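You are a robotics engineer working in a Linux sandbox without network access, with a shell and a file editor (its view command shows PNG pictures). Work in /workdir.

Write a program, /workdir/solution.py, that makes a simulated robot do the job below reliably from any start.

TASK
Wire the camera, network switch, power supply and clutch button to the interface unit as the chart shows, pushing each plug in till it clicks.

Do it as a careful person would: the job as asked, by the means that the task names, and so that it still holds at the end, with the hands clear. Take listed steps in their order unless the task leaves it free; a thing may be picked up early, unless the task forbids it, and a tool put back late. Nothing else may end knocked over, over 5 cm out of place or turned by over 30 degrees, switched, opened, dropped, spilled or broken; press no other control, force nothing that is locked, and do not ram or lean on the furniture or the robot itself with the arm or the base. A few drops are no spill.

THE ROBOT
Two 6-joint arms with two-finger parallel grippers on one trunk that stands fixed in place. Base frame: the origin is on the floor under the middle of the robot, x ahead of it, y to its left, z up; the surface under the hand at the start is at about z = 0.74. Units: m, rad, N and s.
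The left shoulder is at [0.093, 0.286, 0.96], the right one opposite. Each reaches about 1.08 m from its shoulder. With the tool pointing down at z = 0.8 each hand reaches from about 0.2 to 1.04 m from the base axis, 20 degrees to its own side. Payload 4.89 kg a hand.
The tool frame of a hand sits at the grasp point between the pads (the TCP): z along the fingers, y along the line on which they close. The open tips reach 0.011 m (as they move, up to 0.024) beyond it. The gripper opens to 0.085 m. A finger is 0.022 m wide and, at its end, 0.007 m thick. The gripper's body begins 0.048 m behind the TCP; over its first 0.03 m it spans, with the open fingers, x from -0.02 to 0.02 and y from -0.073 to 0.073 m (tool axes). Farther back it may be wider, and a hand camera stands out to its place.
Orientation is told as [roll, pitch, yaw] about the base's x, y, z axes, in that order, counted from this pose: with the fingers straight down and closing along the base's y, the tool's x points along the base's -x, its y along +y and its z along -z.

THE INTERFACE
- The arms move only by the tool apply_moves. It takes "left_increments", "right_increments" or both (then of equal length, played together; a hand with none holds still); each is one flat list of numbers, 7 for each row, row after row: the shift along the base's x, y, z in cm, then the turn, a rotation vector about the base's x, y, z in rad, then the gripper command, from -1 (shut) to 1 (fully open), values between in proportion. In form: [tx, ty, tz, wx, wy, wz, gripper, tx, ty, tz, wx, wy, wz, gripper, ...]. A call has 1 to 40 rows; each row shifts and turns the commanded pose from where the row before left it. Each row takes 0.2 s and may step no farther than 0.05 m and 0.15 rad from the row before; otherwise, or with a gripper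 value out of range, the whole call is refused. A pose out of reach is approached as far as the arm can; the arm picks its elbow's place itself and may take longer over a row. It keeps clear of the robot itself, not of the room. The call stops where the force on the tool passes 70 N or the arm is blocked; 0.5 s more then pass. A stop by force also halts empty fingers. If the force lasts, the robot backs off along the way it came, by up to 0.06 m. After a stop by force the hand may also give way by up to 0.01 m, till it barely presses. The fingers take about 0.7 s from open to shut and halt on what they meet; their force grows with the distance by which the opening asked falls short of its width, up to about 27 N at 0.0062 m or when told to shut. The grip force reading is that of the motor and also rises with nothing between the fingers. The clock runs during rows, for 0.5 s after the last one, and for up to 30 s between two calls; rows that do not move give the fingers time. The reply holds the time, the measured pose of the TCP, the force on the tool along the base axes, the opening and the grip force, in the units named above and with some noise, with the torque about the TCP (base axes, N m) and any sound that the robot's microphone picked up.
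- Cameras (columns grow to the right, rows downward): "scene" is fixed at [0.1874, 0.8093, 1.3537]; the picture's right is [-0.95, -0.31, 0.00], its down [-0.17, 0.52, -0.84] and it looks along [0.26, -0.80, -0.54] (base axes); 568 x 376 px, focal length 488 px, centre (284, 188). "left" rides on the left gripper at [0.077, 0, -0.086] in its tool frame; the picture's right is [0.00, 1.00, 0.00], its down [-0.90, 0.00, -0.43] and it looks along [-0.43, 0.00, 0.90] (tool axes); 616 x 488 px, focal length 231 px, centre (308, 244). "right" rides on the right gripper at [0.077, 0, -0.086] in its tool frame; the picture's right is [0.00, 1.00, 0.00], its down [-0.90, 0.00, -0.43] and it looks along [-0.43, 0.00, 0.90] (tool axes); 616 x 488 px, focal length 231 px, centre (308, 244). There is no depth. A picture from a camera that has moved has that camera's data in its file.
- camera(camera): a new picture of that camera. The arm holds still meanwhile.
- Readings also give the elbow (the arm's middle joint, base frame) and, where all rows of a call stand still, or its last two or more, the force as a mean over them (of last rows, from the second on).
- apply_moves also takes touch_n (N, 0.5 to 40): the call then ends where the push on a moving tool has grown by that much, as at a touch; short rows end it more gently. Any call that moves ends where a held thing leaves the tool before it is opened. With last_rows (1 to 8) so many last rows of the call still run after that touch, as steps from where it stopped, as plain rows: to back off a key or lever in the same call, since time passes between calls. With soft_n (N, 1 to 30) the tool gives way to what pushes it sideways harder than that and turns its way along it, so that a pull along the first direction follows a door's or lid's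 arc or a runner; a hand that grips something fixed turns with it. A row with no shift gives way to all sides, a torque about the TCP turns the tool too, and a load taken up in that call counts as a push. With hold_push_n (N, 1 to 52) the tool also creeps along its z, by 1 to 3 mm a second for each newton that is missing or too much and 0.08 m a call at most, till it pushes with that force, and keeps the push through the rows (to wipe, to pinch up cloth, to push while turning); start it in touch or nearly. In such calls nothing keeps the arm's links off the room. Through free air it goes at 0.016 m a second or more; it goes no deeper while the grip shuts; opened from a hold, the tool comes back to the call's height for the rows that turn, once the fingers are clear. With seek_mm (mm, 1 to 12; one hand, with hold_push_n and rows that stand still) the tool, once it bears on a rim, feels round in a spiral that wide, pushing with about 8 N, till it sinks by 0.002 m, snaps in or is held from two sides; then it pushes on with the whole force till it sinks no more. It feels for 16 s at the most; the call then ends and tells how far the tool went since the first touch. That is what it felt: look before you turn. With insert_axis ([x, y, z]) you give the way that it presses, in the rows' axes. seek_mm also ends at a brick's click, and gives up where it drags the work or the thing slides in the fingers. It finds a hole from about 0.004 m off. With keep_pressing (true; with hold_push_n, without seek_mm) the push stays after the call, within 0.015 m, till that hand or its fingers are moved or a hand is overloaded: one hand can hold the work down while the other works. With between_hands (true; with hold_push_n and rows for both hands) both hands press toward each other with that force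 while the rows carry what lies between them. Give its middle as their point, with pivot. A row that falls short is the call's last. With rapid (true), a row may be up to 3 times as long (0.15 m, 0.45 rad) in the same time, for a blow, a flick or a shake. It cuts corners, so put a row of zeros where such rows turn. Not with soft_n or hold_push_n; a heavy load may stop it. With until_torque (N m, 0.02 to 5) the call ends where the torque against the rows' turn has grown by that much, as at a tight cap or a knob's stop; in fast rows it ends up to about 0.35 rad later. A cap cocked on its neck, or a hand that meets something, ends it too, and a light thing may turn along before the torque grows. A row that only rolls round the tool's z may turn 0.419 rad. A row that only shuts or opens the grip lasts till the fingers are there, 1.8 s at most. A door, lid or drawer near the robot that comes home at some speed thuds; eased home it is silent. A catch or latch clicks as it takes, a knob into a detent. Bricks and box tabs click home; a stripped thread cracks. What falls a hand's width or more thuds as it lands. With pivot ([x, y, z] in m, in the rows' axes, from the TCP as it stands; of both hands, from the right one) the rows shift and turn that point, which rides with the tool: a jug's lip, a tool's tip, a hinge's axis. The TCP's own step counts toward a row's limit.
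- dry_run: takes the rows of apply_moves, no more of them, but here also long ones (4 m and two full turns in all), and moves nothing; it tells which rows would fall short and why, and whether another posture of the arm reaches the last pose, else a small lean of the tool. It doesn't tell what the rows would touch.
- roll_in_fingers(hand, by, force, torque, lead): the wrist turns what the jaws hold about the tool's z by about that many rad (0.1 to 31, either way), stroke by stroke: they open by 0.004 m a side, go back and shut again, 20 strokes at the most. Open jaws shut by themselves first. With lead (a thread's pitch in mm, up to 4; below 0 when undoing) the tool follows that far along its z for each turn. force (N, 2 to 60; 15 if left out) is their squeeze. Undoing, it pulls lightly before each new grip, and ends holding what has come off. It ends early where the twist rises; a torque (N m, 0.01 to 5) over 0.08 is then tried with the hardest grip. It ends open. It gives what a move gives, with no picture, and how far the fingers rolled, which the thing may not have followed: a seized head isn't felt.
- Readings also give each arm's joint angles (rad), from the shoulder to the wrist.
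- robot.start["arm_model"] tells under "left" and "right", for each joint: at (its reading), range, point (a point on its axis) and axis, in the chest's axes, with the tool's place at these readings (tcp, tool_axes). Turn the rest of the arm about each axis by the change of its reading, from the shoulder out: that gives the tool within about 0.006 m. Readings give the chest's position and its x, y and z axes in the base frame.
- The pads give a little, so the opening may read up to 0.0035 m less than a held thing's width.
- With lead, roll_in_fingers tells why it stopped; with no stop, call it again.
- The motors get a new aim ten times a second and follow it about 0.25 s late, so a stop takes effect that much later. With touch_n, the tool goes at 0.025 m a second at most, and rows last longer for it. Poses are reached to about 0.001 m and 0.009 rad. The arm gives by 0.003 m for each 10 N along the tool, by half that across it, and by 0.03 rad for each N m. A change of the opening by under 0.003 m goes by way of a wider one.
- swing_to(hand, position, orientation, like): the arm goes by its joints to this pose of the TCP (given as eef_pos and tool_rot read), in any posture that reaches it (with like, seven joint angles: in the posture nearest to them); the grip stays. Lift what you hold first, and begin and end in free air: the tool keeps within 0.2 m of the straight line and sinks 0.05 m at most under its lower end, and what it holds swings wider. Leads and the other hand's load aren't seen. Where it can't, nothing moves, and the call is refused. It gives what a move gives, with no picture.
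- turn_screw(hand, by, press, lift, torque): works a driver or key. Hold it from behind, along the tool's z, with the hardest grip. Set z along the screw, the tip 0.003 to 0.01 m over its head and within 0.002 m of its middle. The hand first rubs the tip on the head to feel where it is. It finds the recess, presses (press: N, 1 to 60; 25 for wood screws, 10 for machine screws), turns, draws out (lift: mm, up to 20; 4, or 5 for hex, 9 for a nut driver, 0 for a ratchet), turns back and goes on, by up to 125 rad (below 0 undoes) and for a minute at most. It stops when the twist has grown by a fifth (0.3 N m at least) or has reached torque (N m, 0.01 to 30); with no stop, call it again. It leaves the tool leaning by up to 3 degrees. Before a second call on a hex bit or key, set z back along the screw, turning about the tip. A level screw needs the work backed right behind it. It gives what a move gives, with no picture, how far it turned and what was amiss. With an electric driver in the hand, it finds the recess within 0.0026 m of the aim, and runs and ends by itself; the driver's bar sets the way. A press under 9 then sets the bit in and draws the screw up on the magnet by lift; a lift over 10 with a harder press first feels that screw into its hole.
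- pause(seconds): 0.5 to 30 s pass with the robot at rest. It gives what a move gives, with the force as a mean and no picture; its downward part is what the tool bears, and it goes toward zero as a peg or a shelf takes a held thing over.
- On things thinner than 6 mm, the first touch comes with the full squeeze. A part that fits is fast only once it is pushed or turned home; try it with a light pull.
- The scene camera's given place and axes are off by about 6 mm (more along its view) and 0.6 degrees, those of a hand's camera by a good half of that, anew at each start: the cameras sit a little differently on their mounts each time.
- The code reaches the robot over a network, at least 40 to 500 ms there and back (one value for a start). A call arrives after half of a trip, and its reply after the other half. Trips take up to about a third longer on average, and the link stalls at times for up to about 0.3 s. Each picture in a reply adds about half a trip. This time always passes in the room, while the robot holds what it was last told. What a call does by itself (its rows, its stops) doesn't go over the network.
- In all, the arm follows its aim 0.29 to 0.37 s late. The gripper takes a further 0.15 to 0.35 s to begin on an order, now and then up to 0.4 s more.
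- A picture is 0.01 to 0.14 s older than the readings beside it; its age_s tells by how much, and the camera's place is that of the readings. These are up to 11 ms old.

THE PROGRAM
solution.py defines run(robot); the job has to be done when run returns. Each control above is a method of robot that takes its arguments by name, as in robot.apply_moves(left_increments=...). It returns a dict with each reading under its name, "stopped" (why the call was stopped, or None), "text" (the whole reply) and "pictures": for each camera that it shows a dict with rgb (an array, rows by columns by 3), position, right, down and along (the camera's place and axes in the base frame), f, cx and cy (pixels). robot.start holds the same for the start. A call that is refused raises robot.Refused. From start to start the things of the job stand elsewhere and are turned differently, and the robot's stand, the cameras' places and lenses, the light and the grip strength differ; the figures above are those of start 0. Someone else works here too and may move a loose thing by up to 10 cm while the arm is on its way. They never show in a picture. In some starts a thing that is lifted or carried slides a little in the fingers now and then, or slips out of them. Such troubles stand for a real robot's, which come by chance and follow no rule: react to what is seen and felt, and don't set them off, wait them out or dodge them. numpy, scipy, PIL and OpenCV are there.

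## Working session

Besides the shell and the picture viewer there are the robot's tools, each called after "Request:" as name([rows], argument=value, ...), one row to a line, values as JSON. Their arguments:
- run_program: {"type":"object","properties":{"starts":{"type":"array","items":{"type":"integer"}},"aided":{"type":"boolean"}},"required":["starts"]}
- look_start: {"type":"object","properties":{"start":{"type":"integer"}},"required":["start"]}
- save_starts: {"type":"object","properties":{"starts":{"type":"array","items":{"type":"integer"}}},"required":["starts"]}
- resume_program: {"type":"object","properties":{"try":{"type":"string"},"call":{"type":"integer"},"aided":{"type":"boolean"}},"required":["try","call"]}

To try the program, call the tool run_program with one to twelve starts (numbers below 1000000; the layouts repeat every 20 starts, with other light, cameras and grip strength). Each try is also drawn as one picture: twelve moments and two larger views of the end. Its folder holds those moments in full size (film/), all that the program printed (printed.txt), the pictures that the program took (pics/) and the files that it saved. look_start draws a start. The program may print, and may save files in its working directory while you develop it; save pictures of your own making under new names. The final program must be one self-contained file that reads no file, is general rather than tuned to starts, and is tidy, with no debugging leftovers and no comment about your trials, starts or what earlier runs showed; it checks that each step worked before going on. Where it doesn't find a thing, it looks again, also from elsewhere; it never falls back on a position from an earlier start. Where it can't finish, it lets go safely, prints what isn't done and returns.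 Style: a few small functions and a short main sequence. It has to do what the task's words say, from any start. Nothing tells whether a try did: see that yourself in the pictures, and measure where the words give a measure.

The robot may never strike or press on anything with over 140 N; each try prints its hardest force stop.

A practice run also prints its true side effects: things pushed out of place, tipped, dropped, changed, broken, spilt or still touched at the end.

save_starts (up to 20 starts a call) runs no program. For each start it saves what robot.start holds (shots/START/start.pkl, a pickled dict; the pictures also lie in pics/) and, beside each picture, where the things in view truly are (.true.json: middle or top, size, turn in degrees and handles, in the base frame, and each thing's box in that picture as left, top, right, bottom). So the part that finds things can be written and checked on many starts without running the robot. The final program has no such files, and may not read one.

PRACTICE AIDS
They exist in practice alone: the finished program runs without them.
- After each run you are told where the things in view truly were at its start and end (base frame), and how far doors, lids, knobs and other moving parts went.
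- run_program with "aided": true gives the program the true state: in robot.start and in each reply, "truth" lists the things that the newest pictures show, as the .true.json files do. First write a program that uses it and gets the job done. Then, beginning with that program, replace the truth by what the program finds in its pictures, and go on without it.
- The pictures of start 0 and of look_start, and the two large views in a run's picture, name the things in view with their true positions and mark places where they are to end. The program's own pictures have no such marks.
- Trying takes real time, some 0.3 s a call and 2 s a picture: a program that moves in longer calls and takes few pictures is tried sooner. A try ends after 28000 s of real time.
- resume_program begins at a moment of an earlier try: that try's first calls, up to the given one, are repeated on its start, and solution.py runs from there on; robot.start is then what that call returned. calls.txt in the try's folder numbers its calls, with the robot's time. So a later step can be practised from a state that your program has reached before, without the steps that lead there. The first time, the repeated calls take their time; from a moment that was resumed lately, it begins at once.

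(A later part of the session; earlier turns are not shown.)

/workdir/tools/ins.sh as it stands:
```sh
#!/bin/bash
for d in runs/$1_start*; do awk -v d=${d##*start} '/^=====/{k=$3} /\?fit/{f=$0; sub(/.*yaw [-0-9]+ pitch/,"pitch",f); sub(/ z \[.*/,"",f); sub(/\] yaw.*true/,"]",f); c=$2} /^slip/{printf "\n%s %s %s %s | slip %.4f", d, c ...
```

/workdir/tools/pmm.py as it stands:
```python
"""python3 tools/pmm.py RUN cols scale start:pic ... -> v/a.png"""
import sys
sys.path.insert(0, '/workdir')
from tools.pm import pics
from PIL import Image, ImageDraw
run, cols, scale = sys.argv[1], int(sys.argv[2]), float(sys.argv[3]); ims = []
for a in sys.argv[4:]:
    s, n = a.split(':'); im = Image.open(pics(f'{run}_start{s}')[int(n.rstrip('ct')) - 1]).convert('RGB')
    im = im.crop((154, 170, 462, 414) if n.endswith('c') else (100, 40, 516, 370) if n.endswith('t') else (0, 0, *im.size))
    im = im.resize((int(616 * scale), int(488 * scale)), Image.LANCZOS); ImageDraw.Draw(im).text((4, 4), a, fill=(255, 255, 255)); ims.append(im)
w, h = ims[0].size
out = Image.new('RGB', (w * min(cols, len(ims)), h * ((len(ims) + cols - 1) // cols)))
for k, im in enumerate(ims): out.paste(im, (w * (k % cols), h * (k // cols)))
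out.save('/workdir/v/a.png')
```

```bash
cd /workdir && grep -nE "^#.*stopped" runs/021_start36/log.txt | grep -vE "changed by|it sank|the force on the tool changed" | sed -e 's/  */ /g' | cut -c1-330 | grep -vE "touch_n': 4\} stopped in row . " | head; echo; tools/ins.sh 021 | grep -E "^(36|26|32) yellow|^38 blue|^28 green" | cut -c1-200; awk '/PIC41 /{on=1} on{print} /PIC50 /{exit}' runs/021_start36/log.txt | grep -v STATE | sed -e 's/  */ /g' | cut -c1-150 | grep -E "\?close|touch_n|op 0.01[34]|--|====" | head -30
```

```text
26 yellow u pitch -3.8 m 0.80 ERR [ 5.6 -0.1 -2.8] tilt 90 | slip 0.0059 [19,0,-2 ok]
26 yellow d pitch -6.6 m 0.93 ERR [ 3.2 0.4 -4.1] tilt 82 | slip 0.0056 [10,-0,-2] [t-0.1 12,-0,0] [t-0.1 15,0,3] [t0.3 11,-0,-5]
26 yellow d pitch -6.2 m 0.95 ERR [ 2.9 -0.1 -3. ] tilt 86 | slip 0.0054 [12,0,-3] [t-0.1 14,1,0] [t-0.1 15,1,2] [t0.3 14,1,-6 ok]
28 green u pitch -3.8 m 0.90 ERR [-0.2 0.9 -0.6] tilt 84 | slip 0.0010 [10,-0,3] [t0.1 8,-1,1] [t0.1 12,-0,-2 ok]
28 green d pitch -1.5 m 0.91 ERR [-0.5 0. 1. ] tilt 91 | slip 0.0006 [14,-0,-0 ok]
32 yellow d pitch -0.6 m 0.92 ERR [ 1.8 0.2 -2.8] tilt 90 | slip 0.0039 [11,-0,0 ok]
32 yellow u pitch -4.9 m 0.89 ERR [ 2. 0.8 -2.6] tilt 90 | slip 0.0056 [15,0,-3 ok]
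36 yellow u pitch -8.1 m 0.94 ERR [-0.8 -0. -2.8] tilt 72 | slip 0.0035 [10,1,2] [t0.1 8,1,0] [t0.1 10,1,-3] [t-0.3 15,1,1]
36 yellow u pitch -1.3 m 0.96 ERR [-1.9 -0.9 -0.2] tilt 90 | slip 0.0015 [12,0,0 ok]
36 yellow d pitch -6.6 m 0.92 ERR [ 0.9 -0.1 -1. ] tilt 90 | slip 0.0047 [15,-0,-2 ok]
38 blue u pitch -4.0 m 0.92 ERR [ 0. 0.1 -0.6] tilt 90 | slip 0.0028 [10,0,0 ok]
38 blue d pitch -4.7 m 0.94 ERR [ 1.1 0.3 -0.8] tilt 90 | slip 0.0029 [11,0,0 ok]
===== ('yellow', 'device') ('right', array([-0.6238, 0.1 , 0. ]))
 ?close yellow at [ 0.3559 -0.1297 0.7471] yaw -33 pitch -0.0 m 0.84 ERR [ 3.3 0.2 -4.9] yaw -171 true tilt 86 z [0.739, 0.765]
#190 t430/676 r n6 [0.3514, -0.1263, 0.7646] [0.0, -0.098, -0.583] F [1.2, 0.0, -0.2] op 0.0288 {'touch_n': 4}
===== found yellow 1 of 1
===== ('yellow', 'device') BLOCKED
-- drag right [ 0.3262 -0.1103 0.743 ] [-0.5574 0. 0. ] 4 0 (0, array([ 0.3647, -0.1709, 0.747 ]), np.float64(-0.3999999999999999))
#203 t455/704 r n6 [0.3259, -0.1099, 0.7643] [-0.003, 0.0, -0.559] F [-0.2, 0.0, 0.3] op 0.0189 {'touch_n': 4} stopped in row 6 (right hand): the forc
#206 t466/731 r n40 [0.3476, -0.1621, 0.8112] [-0.004, 0.0, -0.403] F [-0.1, 0.1, 0.1] op 0.0071 {'touch_n': 4}
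#207 t469/737 r n10 [0.3375, -0.1579, 0.7685] [-0.004, 0.0, -0.403] F [-0.3, 0.2, 0.3] op 0.0071 {'touch_n': 4}
-- moved True
===== found yellow 1 of 1
===== ('yellow', 'device') ('right', array([-1.1682, 0.1 , 0. ]))
 ?close yellow at [ 0.358 -0.1713 0.747 ] yaw -65 pitch -0.0 m 0.89 ERR [ 2.6 -0.1 -4. ] yaw -177 true tilt 90 z [0.74, 0.762]
#222 t492/770 r n6 [0.3555, -0.1663, 0.7644] [-0.002, -0.105, -1.129] F [-0.6, 0.3, 0.5] op 0.0289 {'touch_n': 4}
#223 t494/772 r n2 [0.3554, -0.1652, 0.765] [0.0, -0.105, -1.129] F [0.47, 0.45, 1.56] op 0.014 
-- flip
#224 t496/776 r n4 [0.3457, -0.1675, 0.8999] [-0.002, -0.105, -1.129] F [0.3, 0.7, 0.0] op 0.014 
-- lay down [ 0.3561 -0.1673 0.747 ] [-1.1295 0.1 0. ]
#226 t497/779 r n1 [0.356, -0.1669, 0.9] [0.0, -0.105, -1.129] F [0.3, -0.1, -0.2] op 0.014 
#227 t499/783 r n5 [0.3548, -0.1656, 0.7956] [0.0, -0.105, -1.129] F [0.1, 0.4, -0.2] op 0.014 
#228 t501/788 r n8 [0.3557, -0.1662, 0.7657] [0.0, -0.105, -1.129] F [-0.2, -0.2, -1.1] op 0.014 {'touch_n': 4}
===== found yellow 1 of 1
```

```bash
cd /workdir && python3 tools/pmm.py 021 5 0.6 36:20t 36:23t 36:26t 36:29c 36:30t 36:33t 36:36t 36:40t 36:42c 36:43t 36:46t 36:49t 36:93t 36:96t 36:98c
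```

```text
(no output)
```

View /workdir/v/a.png

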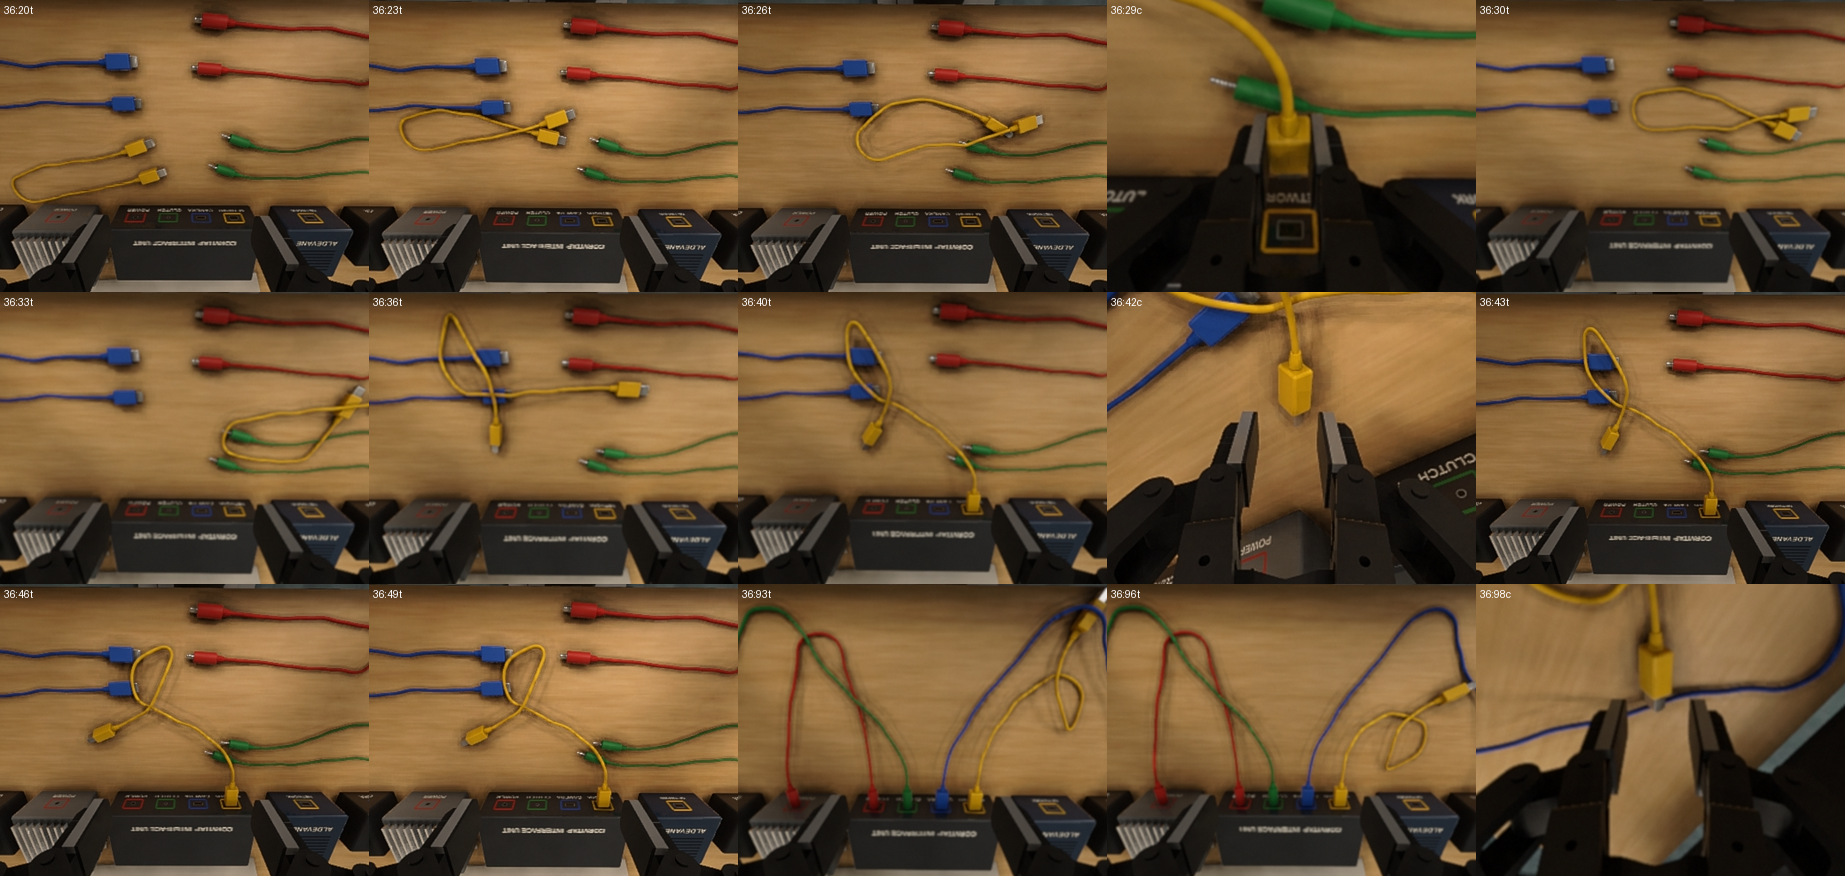

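```bash
cd /workdir && cat runs/021_start36/printed.txt | head -5; grep -nE "^#.*(70|force stop|backed)" runs/021_start36/log.txt | grep -E "stopped" | grep -vE "touch_n': (4|6)" | sed -e 's/  */ /g' | cut -c1-300 | head; echo; for s in 36 32 26 38; do echo "== $s"; awk '/^=====.*array/{k=$2 $3} /\?close/{c=$0; n=0; on=1} on&&/ n2 /{match($0,/op [0-9.]+/); o=substr($0,RSTART+3,RLENGTH-3); if (o<0.0165&&k~/yel|blu/ || o>0.0195) {sub(/.* m /,"m ",c); print $1, k, o, c}; on=0}' runs/021_start$s/log.txt | sed -e 's/  */ /g'; done; awk '/PIC48 /{on=1} on{print} /PIC49 /{exit}' runs/021_start36/log.txt | grep dry | cut -c1-200
```

```text
== 36
#90 ('yellow','unit') 0.0289 m 0.81 ERR [ 1.8 0.9 -5. ] yaw -1 true tilt 73 z [0.736, 0.768]
#163 ('yellow','unit') 0.0286 m 0.87 ERR [-0.5 1.2 -0. ] yaw 180 true tilt 90 z [0.74, 0.754]
#188 ('yellow','device') 0.0288 m 0.84 ERR [ 3.3 0.2 -4.9] yaw -171 true tilt 86 z [0.739, 0.765]
#220 ('yellow','device') 0.0289 m 0.89 ERR [ 2.6 -0.1 -4. ] yaw -177 true tilt 90 z [0.74, 0.762]
#275 ('blue','unit') 0.0291 m 0.92 ERR [ 0. -0.6 -0. ] yaw -0 true tilt 90 z [0.74, 0.754]
#299 ('blue','device') 0.0289 m 0.90 ERR [ 0.8 0.9 -0. ] yaw 1 true tilt 90 z [0.74, 0.754]
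#353 ('red','unit') 0.0244 m 0.85 ERR [ 1.3 -0.4 -5. ] yaw 1 true tilt 68 z [0.736, 0.768]
#375 ('red','device') 0.0249 m 0.94 ERR [ 0.5 -0.3 -0. ] yaw 0 true tilt 90 z [0.739, 0.755]
#440 ('green','unit') 0.0252 m 0.93 ERR [ 0.7 -0.1 -2. ] yaw 7 true tilt 80 z [0.735, 0.763]
#466 ('green','device') 0.0257 m 0.94 ERR [ 0.4 0.2 -0. ] yaw -0 true tilt 90 z [0.74, 0.754]
#514 ('yellow','device') 0.0296 m 0.85 ERR [ 3.1 1. -4. ] yaw -178 true tilt 90 z [0.74, 0.763]
#550 ('yellow','device') 0.0287 m 0.82 ERR [ 1.6 0.6 -4. ] yaw -178 true tilt 90 z [0.74, 0.763]
#582 ('yellow','device') 0.0292 m 0.83 ERR [ 2.2 0.4 -4. ] yaw -178 true tilt 90 z [0.74, 0.763]
#615 ('yellow','device') 0.029 m 0.90 ERR [-0.8 0.2 -0. ] yaw 180 true tilt 90 z [0.74, 0.754]
== 32
#89 ('yellow','device') 0.0293 m 0.84 ERR [-1. 0.4 -0. ] yaw -1 true tilt 90 z [0.74, 0.754]
#149 ('yellow','unit') 0.0294 m 0.89 ERR [ 1.1 -0.9 -3. ] yaw -1 true tilt 89 z [0.74, 0.76]
#215 ('yellow','unit') 0.0287 m 0.83 ERR [ 2.1 0.4 -4. ] yaw 1 true tilt 90 z [0.74, 0.763]
#246 ('blue','unit') 0.0291 m 0.91 ERR [ 0.6 -0.2 -0. ] yaw 0 true tilt 90 z [0.74, 0.754]
#269 ('blue','device') 0.0288 m 0.92 ERR [-0.1 -0.1 -0. ] yaw 0 true tilt 90 z [0.74, 0.754]
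#314 ('red','unit') 0.0254 m 0.92 ERR [ 1. 1.2 -2. ] yaw -2 true tilt 80 z [0.737, 0.762]
#340 ('red','device') 0.0249 m 0.93 ERR [-0.6 0.2 -0. ] yaw -0 true tilt 90 z [0.738, 0.756]
#423 ('green','unit') 0.025 m 0.93 ERR [-0. -0.4 -0. ] yaw -1 true tilt 90 z [0.738, 0.756]
#467 ('green','device') 0.0249 m 0.93 ERR [-0.5 -0.2 -0. ] yaw -0 true tilt 90 z [0.739, 0.755]
#498 ('yellow','unit') 0.0291 m 0.84 ERR [ 1.3 0.2 -3. ] yaw -2 true tilt 90 z [0.74, 0.761]
#530 ('yellow','unit') 0.0292 m 0.83 ERR [ 2.2 0.8 -4. ] yaw -1 true tilt 90 z [0.74, 0.762]
#562 ('yellow','unit') 0.0282 m 0.83 ERR [ 2.7 1.2 -4. ] yaw -1 true tilt 90 z [0.74, 0.761]
#594 ('yellow','unit') 0.0292 m 0.83 ERR [ 1.4 1.1 -3. ] yaw -1 true tilt 90 z [0.74, 0.761]
#625 ('yellow','unit') 0.0293 m 0.83 ERR [ 1.3 0.1 -4. ] yaw -1 true tilt 90 z [0.74, 0.761]
#811 ('yellow','unit') 0.0286 m 0.94 ERR [-0. 1. -0.] yaw -180 true tilt 90 z [0.74, 0.754]
== 26
#54 ('yellow','unit') 0.0288 m 0.75 ERR [ 1. 0.2 -0.1] yaw -0 true tilt 90 z [0.74, 0.754]
#128 ('yellow','device') 0.0295 m 0.89 ERR [ 0.6 -0.5 -2. ] yaw -1 true tilt 81 z [0.738, 0.76]
#162 ('yellow','device') 0.0288 m 0.81 ERR [ 2.3 -0.1 -3. ] yaw -0 true tilt 90 z [0.74, 0.761]
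#192 ('yellow','device') 0.029 m 0.82 ERR [ 1.7 0.3 -3. ] yaw -1 true tilt 90 z [0.74, 0.76]
#222 ('blue','unit') 0.029 m 0.93 ERR [-0.3 0.1 -0. ] yaw 0 true tilt 90 z [0.74, 0.754]
#244 ('blue','device') 0.0292 m 0.93 ERR [ 0.8 0.6 -0. ] yaw -1 true tilt 90 z [0.74, 0.754]
#267 ('red','unit') 0.0243 m 0.95 ERR [ 0.4 0. -0. ] yaw 180 true tilt 90 z [0.738, 0.756]
#307 ('red','device') 0.025 m 0.94 ERR [-0.7 -0.3 -0. ] yaw -0 true tilt 90 z [0.737, 0.757]
#370 ('green','unit') 0.0252 m 0.93 ERR [ 0.9 -0.5 -2. ] yaw 2 true tilt 79 z [0.736, 0.762]
#393 ('green','device') 0.0255 m 0.95 ERR [-0.5 0.4 -0. ] yaw -0 true tilt 90 z [0.739, 0.755]
== 38
#54 ('yellow','unit') 0.0289 m 0.83 ERR [-0.7 1. -0. ] yaw -1 true tilt 90 z [0.74, 0.754]
#142 ('yellow','device') 0.0292 m 0.87 ERR [-0.6 1. -0. ] yaw -0 true tilt 90 z [0.74, 0.754]
#165 ('blue','unit') 0.0292 m 0.93 ERR [ 0. 1.3 -0. ] yaw 1 true tilt 90 z [0.74, 0.754]
#195 ('blue','unit') 0.0288 m 0.94 ERR [-0.2 1.4 -0. ] yaw 0 true tilt 90 z [0.74, 0.754]
#220 ('blue','device') 0.0292 m 0.93 ERR [ 1.1 1.2 -0. ] yaw 0 true tilt 90 z [0.74, 0.754]
#274 ('red','unit') 0.025 m 0.94 ERR [-0.1 -0.6 -0. ] yaw 0 true tilt 90 z [0.738, 0.756]
#315 ('red','device') 0.0252 m 0.95 ERR [ 0. 0.2 -0. ] yaw -0 true tilt 90 z [0.738, 0.756]
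#360 ('green','unit') 0.0249 m 0.94 ERR [-0.5 -1.4 -0. ] yaw 0 true tilt 90 z [0.74, 0.755]
#384 ('green','device') 0.0248 m 0.94 ERR [-1. -0.2 -0. ] yaw 0 true tilt 90 z [0.738, 0.756]
#225 dry right hand : row 2, 3 (row 2: the arm would meet the robot's body; short by 0.015 m 
```

```bash
cd /workdir && python3 tools/pmm.py 021 5 0.6 32:20t 32:23t 32:25 32:29t 32:32t 32:35t 32:37c 32:38t 32:47t 32:97t 26:24t 26:27t 26:30t 26:33t 26:36c 38:24t 38:27t 38:30t 38:33t 38:36t; grep -E "^#(75|76|77) " runs/021_start32/log.txt | sed -e 's/  */ /g' | cut -c1-260
```

```text
#75 t162/240 r n2 [0.4801, -0.1007, 0.7824] [-0.002, 0.003, -0.426] F [0.4, -0.7, 0.4] op 0.0069 
#76 t165/248 r n40 [0.4804, -0.1001, 0.842] [-0.002, 0.003, -0.426] F [0.4, -1.1, 0.3] op 0.0 {'touch_n': 4} stopped in row 15 (right hand): the held thing left the tool; the commanded pose is now the measured one
#77 t167/251 r n3 [0.4831, -0.0996, 0.802] [-0.002, 0.003, -0.426] F [-0.5, -0.4, -0.9] op 0.0 
```

View /workdir/v/a.png

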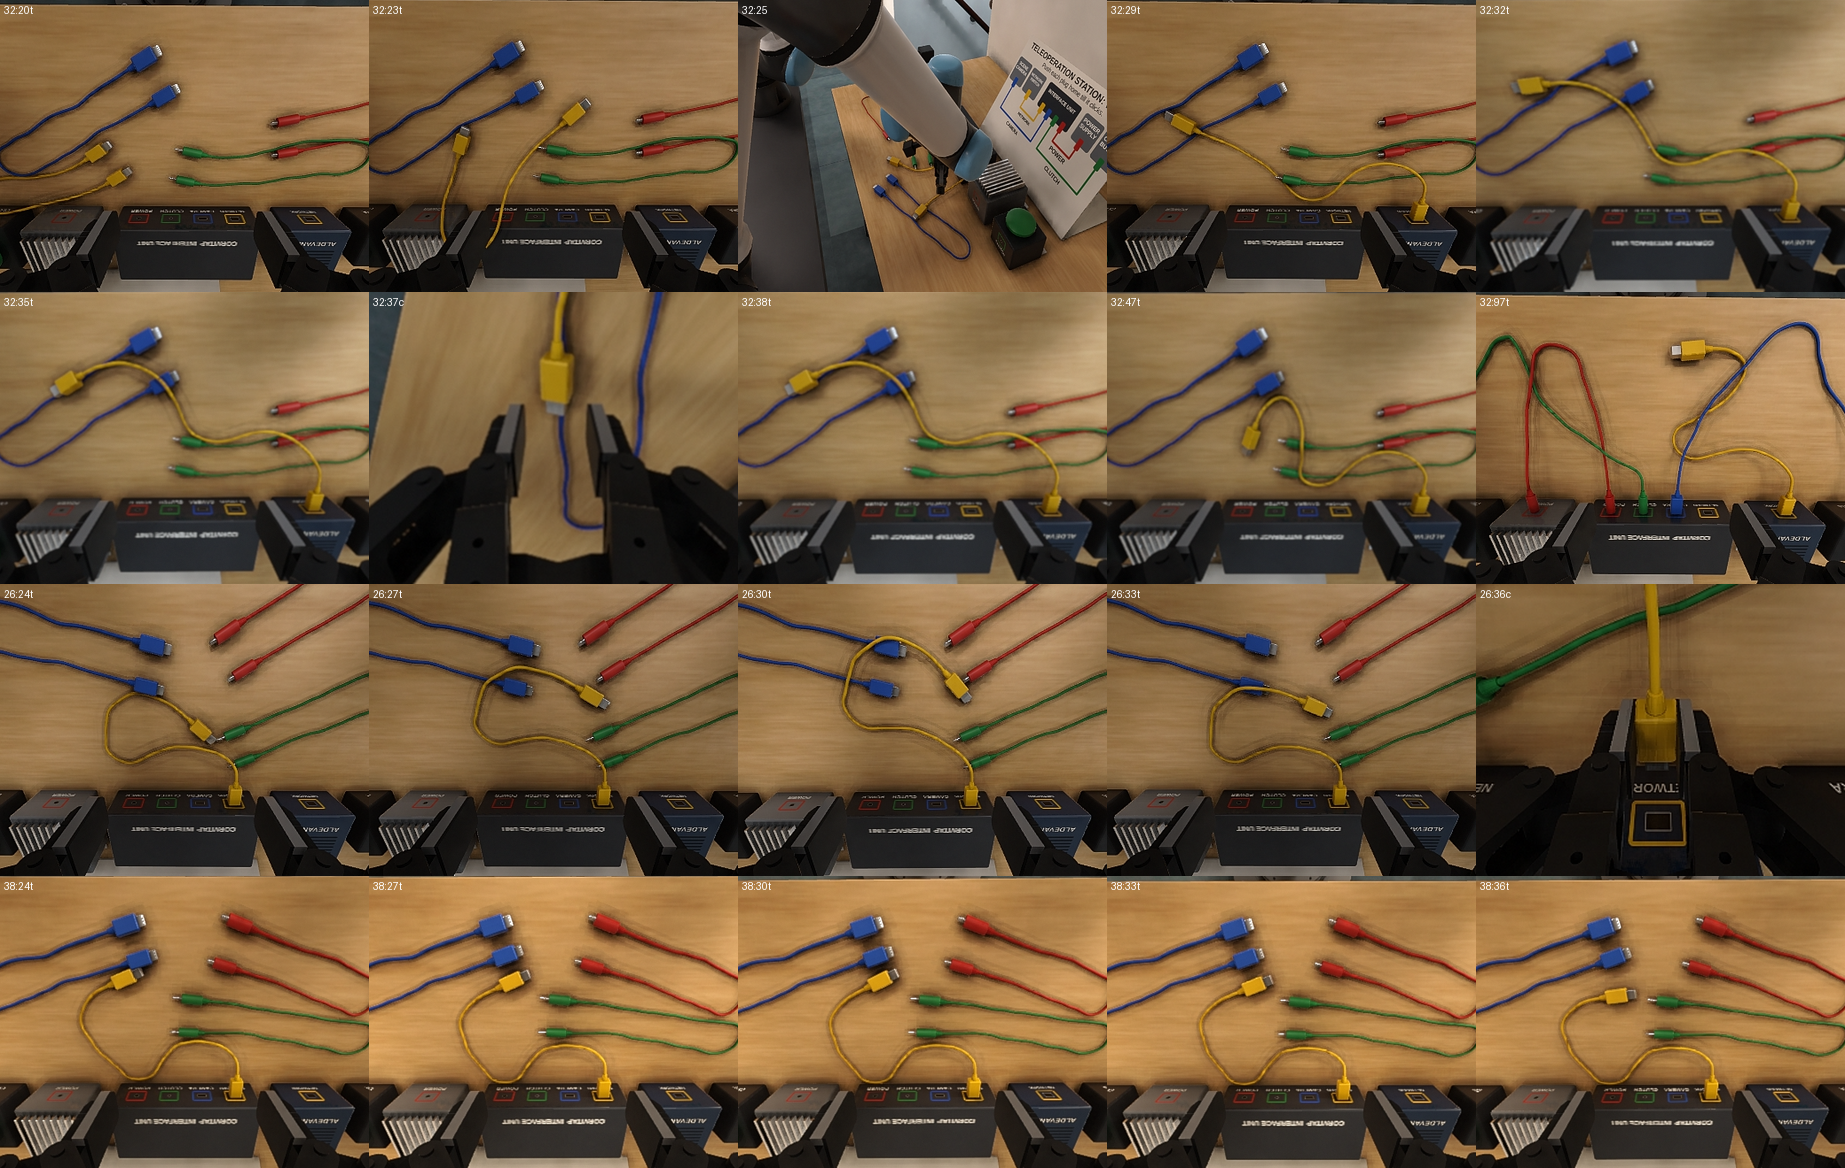

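```bash
cd /workdir && ls && wc -l src/*.py && cat build.sh && cat src/a_head.py src/d_hand.py
```

```text
build.sh
exp
pics
runs
shots
solution.py
src
src_v012
src_v015
src_v017
src_v018
src_v021
start0
tools
v
  130 src/a_head.py
  115 src/b_sockets.py
  166 src/c_plugs.py
  132 src/d_hand.py
  482 src/e_job.py
   50 src/z_debug.py
 1075 total
#!/bin/bash
cd /workdir; cat src/[a-e]_*.py src/z_debug.py $1 > solution.py; python3 -c "import ast;ast.parse(open('solution.py').read())"
"""Wire the camera, switch, power supply and clutch button to the interface unit."""
from functools import cached_property
from itertools import islice, product

import cv2
import numpy as np
from scipy import ndimage
from scipy.optimize import least_squares
from scipy.spatial import cKDTree
from scipy.spatial.transform import Rotation

X, Y, Z = np.eye(3)
TOOL_DOWN = np.diag([-1.0, 1.0, -1.0])
TABLE_Z = 0.74
SOCKET_Z = TABLE_Z + 0.04
FRAME_HALF = (0.014, 0.0115)      # a socket's coloured frame, to the middle of its line
UNIT_PITCH = 0.052                # between the sockets of the interface unit
UNIT_ORDER = ("red", "green", "blue", "yellow")     # its sockets, toward +y
DEVICE = {"yellow": "network switch", "blue": "camera", "red": "power supply", "green": "clutch button"}
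BODY, RELIEF, THICK = 0.030, 0.010, 0.014           # a plug: lengths of body and strain relief, height
TAIL = 0.045                      # the cable bends from this far behind the front of a plug's body
WIDTH = {"blue": 0.018, "yellow": 0.018, "red": 0.014, "green": 0.014}     # 0.014 wide is round
PIN = {"blue": 0.009, "yellow": 0.013, "red": 0.010, "green": 0.014}       # length of the metal end
LENGTH = {"blue": 0.64, "yellow": 0.515, "red": 0.515, "green": 0.64}      # of the whole lead
WOOD = np.array([190.0, 145.0, 85.0])               # pictures are balanced to give the table this colour
FINGER_TIP, FINGER_HALF, FINGER_THICK = 0.0235, 0.0115, 0.007     # reach beyond the TCP, half width, thickness
PAD_BACK = 0.018                  # the pads' middle goes this far behind the front of a plug's body
TRAVEL_Z = TABLE_Z + 0.16         # the fingers pass over leads and plugs at this height of the TCP
OTHER = {"left": "right", "right": "left"}


def unit(v):
    return v / np.linalg.norm(v)


def wrap(angle):
    return (angle + np.pi) % (2 * np.pi) - np.pi


def heading(yaw):
    return np.stack([np.cos(yaw), np.sin(yaw), np.zeros_like(yaw)], -1)


def turn(rotvec):
    return Rotation.from_rotvec(rotvec).as_matrix()


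def tool_axes(yaw=0.0, lean=0.0, roll=0.0):
    """The fingers point down, lean ahead by `lean`, and the hand faces the heading `yaw`."""
    return turn(yaw * Z) @ turn(roll * X) @ turn(-lean * Y) @ TOOL_DOWN


class View:
    """A picture with its camera; `mount` corrects the camera's place and turn, in its own axes."""

    def __init__(self, picture, mount):
        self.picture = picture
        self.rgb = np.asarray(picture["rgb"], np.float32)
        self.f, self.centre = picture["f"], np.array([picture["cx"], picture["cy"]]) - 0.5
        self.remount(mount)

    def remount(self, mount):
        axes = np.stack([self.picture[k] for k in ("right", "down", "along")], 1)
        self.place = np.asarray(self.picture["position"]) + axes @ mount[:3]
        self.axes = axes @ turn(mount[3:])
        return self

    def project(self, points):
        q = (points - self.place) @ self.axes
        return self.centre + self.f * q[..., :2] / np.maximum(q[..., 2:], 1e-4)

    def rays(self, pixels):
        q = (pixels - self.centre) / self.f
        return q @ self.axes[:, :2].T + self.axes[:, 2]

    def sample(self, image, points):
        """The image's values at a two-dimensional array of points in space."""
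        uv = self.project(points).astype(np.float32)
        return cv2.remap(image, uv[..., 0], uv[..., 1], cv2.INTER_LINEAR)

    @cached_property
    def balanced(self):
        r, g, b = self.rgb.reshape(-1, 3).T
        wood = self.rgb.reshape(-1, 3)[(r > 60) & (r > 1.1 * g) & (g > 1.2 * b) & (g > 0.65 * r) & (b > 0.3 * r)]
        return self.rgb * (WOOD / np.median(wood, 0) if len(wood) > 500 else np.ones(3)).astype(np.float32)

    @cached_property
    def masks(self):
        """For each lead, and for bare metal: how surely each pixel shows it, from 0 to 1."""
        r, g, b = np.moveaxis(cv2.GaussianBlur(self.balanced, (0, 0), 0.6), -1, 0)
        scores = {
            "blue": ((b - np.maximum(r, g)) / (b + 20) - 0.04) / 0.16,
            "green": np.minimum(((g - r) / (g + 20) + 0.12) / 0.16, ((g - b) / (g + 20) - 0.12) / 0.12),
            "red": ((r - np.maximum(g, b)) / (r + 20) - 0.38) / 0.14,
            "yellow": np.minimum(np.maximum((g - b) / (g + 20) - 0.51, (g - b) / (g + 50) - 0.38) / 0.14,
                                 (g / (r + 1) - 0.57) / 0.1),
            "metal": np.minimum((np.minimum(g, b) / (np.maximum(r, b) + 1) - 0.6) / 0.15, (g - 50) / 30)}
        return {name: np.clip(score, 0, 1) for name, score in scores.items()}

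    def others(self, colour):
        """The mask of all leads but this one."""
        return np.max([self.masks[c] for c in DEVICE if c != colour], 0)

    def tint(self, colour):
        """How far each pixel's colour lies from the table's toward this lead's."""
        weights = {"blue": (0, -0.59, 1), "green": (-0.76, 1, 0), "red": (0.76, -1, 0), "yellow": (0, 0.59, -1)}
        return self.balanced @ np.float32(weights[colour])

    def strands(self, colour):
        """The lead's mask, made up where its cable is too thin to show its full colour."""
        ridge = cv2.morphologyEx(np.maximum(self.tint(colour), 0), cv2.MORPH_TOPHAT, np.ones((7, 7)))
        return np.maximum(self.masks[colour], np.clip(ridge / 20 - 1.2, 0, 1))

    def not_table(self):
        return np.max([self.masks["metal"], self.balanced.max(-1) < 35, *map(self.strands, DEVICE)], 0)

    def coverage(self, colour):
        """The share of each pixel that the lead covers, judged against what lies on both sides of its edge."""
        level = self.tint(colour)
        mask = self.masks[colour] > 0.5
        inner, outer = ndimage.binary_erosion(mask), ~ndimage.binary_dilation(mask, iterations=2)
        (high, near), (low, _) = ((cv2.blur(level * part, (9, 9)) / (share + 1e-6), share > 0.01)
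                                  for part in (inner, outer) for share in [cv2.blur(np.float32(part), (9, 9))])
        edge = np.clip((level - low) / np.maximum(high - low, 10), 0, 1)
        return np.where(inner | outer | ~near, mask, edge)


def grid(origin, row_axis, rows, column_axis, columns):
    return origin + rows[:, None, None] * row_axis + columns[None, :, None] * column_axis



# ---------------------------------------------------------------- hands

class Hand:
    """One arm. Its poses are asked for as a place and the angles (yaw, lean, roll) of `tool_axes`."""

    def __init__(self, robot, side):
        self.robot, self.side = robot, side
        self.mount, self.angles, self.heard, self.parked = np.zeros(6), np.zeros(3), set(), False
        self.read(robot.start)
        self.width = self.opening
        self.take_pose_as_aim()

    def read(self, reply):
        self.place = np.array(reply[self.side + "_eef_pos"])
        self.axes = Rotation.from_euler("xyz", reply[self.side + "_tool_rot"]).as_matrix() @ TOOL_DOWN
        self.pose = self.place, self.axes
        self.opening = reply[self.side + "_opening"]
        self.heard |= {word for word in ("snap", "pop") if word in str(reply.get("heard"))}

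    def take_pose_as_aim(self):
        yaw, roll, pitch = Rotation.from_matrix(self.axes @ TOOL_DOWN).as_euler("ZXY")
        self.aim, self.angles = self.pose, np.array([self.angles[0] + wrap(yaw - self.angles[0]), -pitch, roll])

    def rows(self, path, step, step_turn):
        """The rows that take the commanded pose through the path's places and angles."""
        (place, axes), angles, rows = self.aim, self.angles, []
        for goal, goal_angles in path:
            start, swing = place, np.subtract(goal_angles, angles)
            count = int(max(np.linalg.norm(goal - start) / step, abs(swing).sum() / step_turn)) + 1
            for share in np.arange(1, count + 1) / count:
                next_place, next_axes = start + share * (goal - start), tool_axes(*(angles + share * swing))
                rows.append([*(next_place - place) * 100, *Rotation.from_matrix(next_axes @ axes.T).as_rotvec()])
                place, axes = next_place, next_axes
            angles = angles + swing
        return rows

    def arguments(self, rows):
        grip = min(self.width / 0.0425 - 1, 1)
        return {self.side + "_increments": [float(value) for row in rows for value in (*row, grip)]}

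    def reaches(self, *path):
        try:
            return "fall short" not in self.robot.dry_run(**self.arguments(self.rows(path, 0.3, 0.7)))["text"]
        except self.robot.Refused:
            return False

    def follow(self, path, step=0.04, rest=0, **options):
        """Go through the poses and rest for some rows; tells whether the hand got to the end unstopped."""
        rows, self.parked = self.rows(path, step, min(0.11, 5 * step)) + [[0] * 6] * rest, False
        for first in range(0, len(rows), 40):
            reply = self.robot.apply_moves(**self.arguments(rows[first:first + 40]), **options)
            self.read(reply)
            if reply["stopped"] or "out of reach" in reply["text"] or "hold_push_n" in options:
                self.take_pose_as_aim()
                return False
        self.angles = np.array(path[-1][1], float)
        self.aim = path[-1][0], tool_axes(*self.angles)
        return True

    def move(self, place=None, angles=None, width=None, **options):
        self.width = self.width if width is None else width
        return self.follow([(self.aim[0] if place is None else place, self.angles if angles is None else angles)],
                           **options)

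    def settle(self, place, angles, tolerance):
        """Go to the pose, then take out what the joints' friction leaves of the error."""
        for tries_left in range(6, -1, -1):
            if not self.move(place, angles, step=0.015):
                return False
            error = place - self.place
            twist = Rotation.from_matrix(tool_axes(*angles) @ self.axes.T).as_rotvec()
            twist *= np.linalg.norm(twist) > 0.012
            if not tries_left or (np.linalg.norm(error) < tolerance and not twist.any()):
                return np.linalg.norm(error) < 0.004
            self.aim = place - 0.75 * error, turn(-twist) @ self.aim[1]

    def look(self):
        return View(self.robot.camera(camera=self.side)["pictures"][self.side], self.mount)

    def look_from(self, place, angles, width=None):
        self.move(place, angles, width, rest=2)
        return self.look()

    def let_go(self, width):
        """Open a little and draw the fingers back along themselves."""
        self.move(width=width, rest=1)
        self.move(self.place - 0.05 * self.axes[:, 2], step=0.015)
        self.rise()

    def rise(self):
        if self.place[2] < TRAVEL_Z - 0.01:
            self.move(np.array([self.place[0] - 0.01, self.place[1], TRAVEL_Z]))

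    def park(self):
        if not self.parked:
            self.rise()
            self.move(np.array([0.42, 0.6 if self.side == "left" else -0.6, 1.05]), (0, 0, 0))
            self.parked = True


class Grip:
    """A way to take hold at `pad`, a point on a plug's axis; the fingertips go `depth` below that point."""

    def __init__(self, pad, angles, width, depth=0.0065):
        self.pad, self.angles, self.width = pad, np.array(angles, float), width
        axes = tool_axes(*angles)
        lowest = abs(axes[2]) @ [FINGER_HALF, width / 2 + FINGER_THICK, FINGER_TIP]
        self.place = pad + axes[:, 2] * (lowest - depth) / axes[2, 2]
        self.pose = self.place, self.angles
        self.above = np.array([*self.place[:2], TRAVEL_Z]), self.angles

    def hand_points(self):
        """Points on the fingers, their linkage, the gripper's body and its camera."""
        back, half = np.arange(0, 0.2, 0.006), self.width / 2
        half_x = np.interp(back, [0.037, 0.055, 0.085, 0.09], [FINGER_HALF, 0.02, 0.02, 0.045])
        half_y = np.interp(back, [0.035, 0.047, 0.088], [half + FINGER_THICK, half + 0.032, 0.066])
        points = [np.stack([a * half_x, b * half_y, FINGER_TIP - back], 1)
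                  for a in (-1, 0, 1) for b in np.linspace(-1, 1, 7)]
        points.append([(x, y, -0.072) for x in (0.06, 0.1) for y in (-0.025, 0, 0.025)])
        return self.place + np.concatenate(points) @ tool_axes(*self.angles).T

    def take(self, hand):
        """Lower the open fingers and shut them; fails if they land on something."""
        if not hand.settle(self.place + 0.022 * Z, self.angles, 0.0012):
            return False
        hand.move(self.place, step=0.004, touch_n=4)
        if hand.place[2] - self.place[2] > 0.0045:
            return False
        hand.move(width=0, rest=1)
        return True
```

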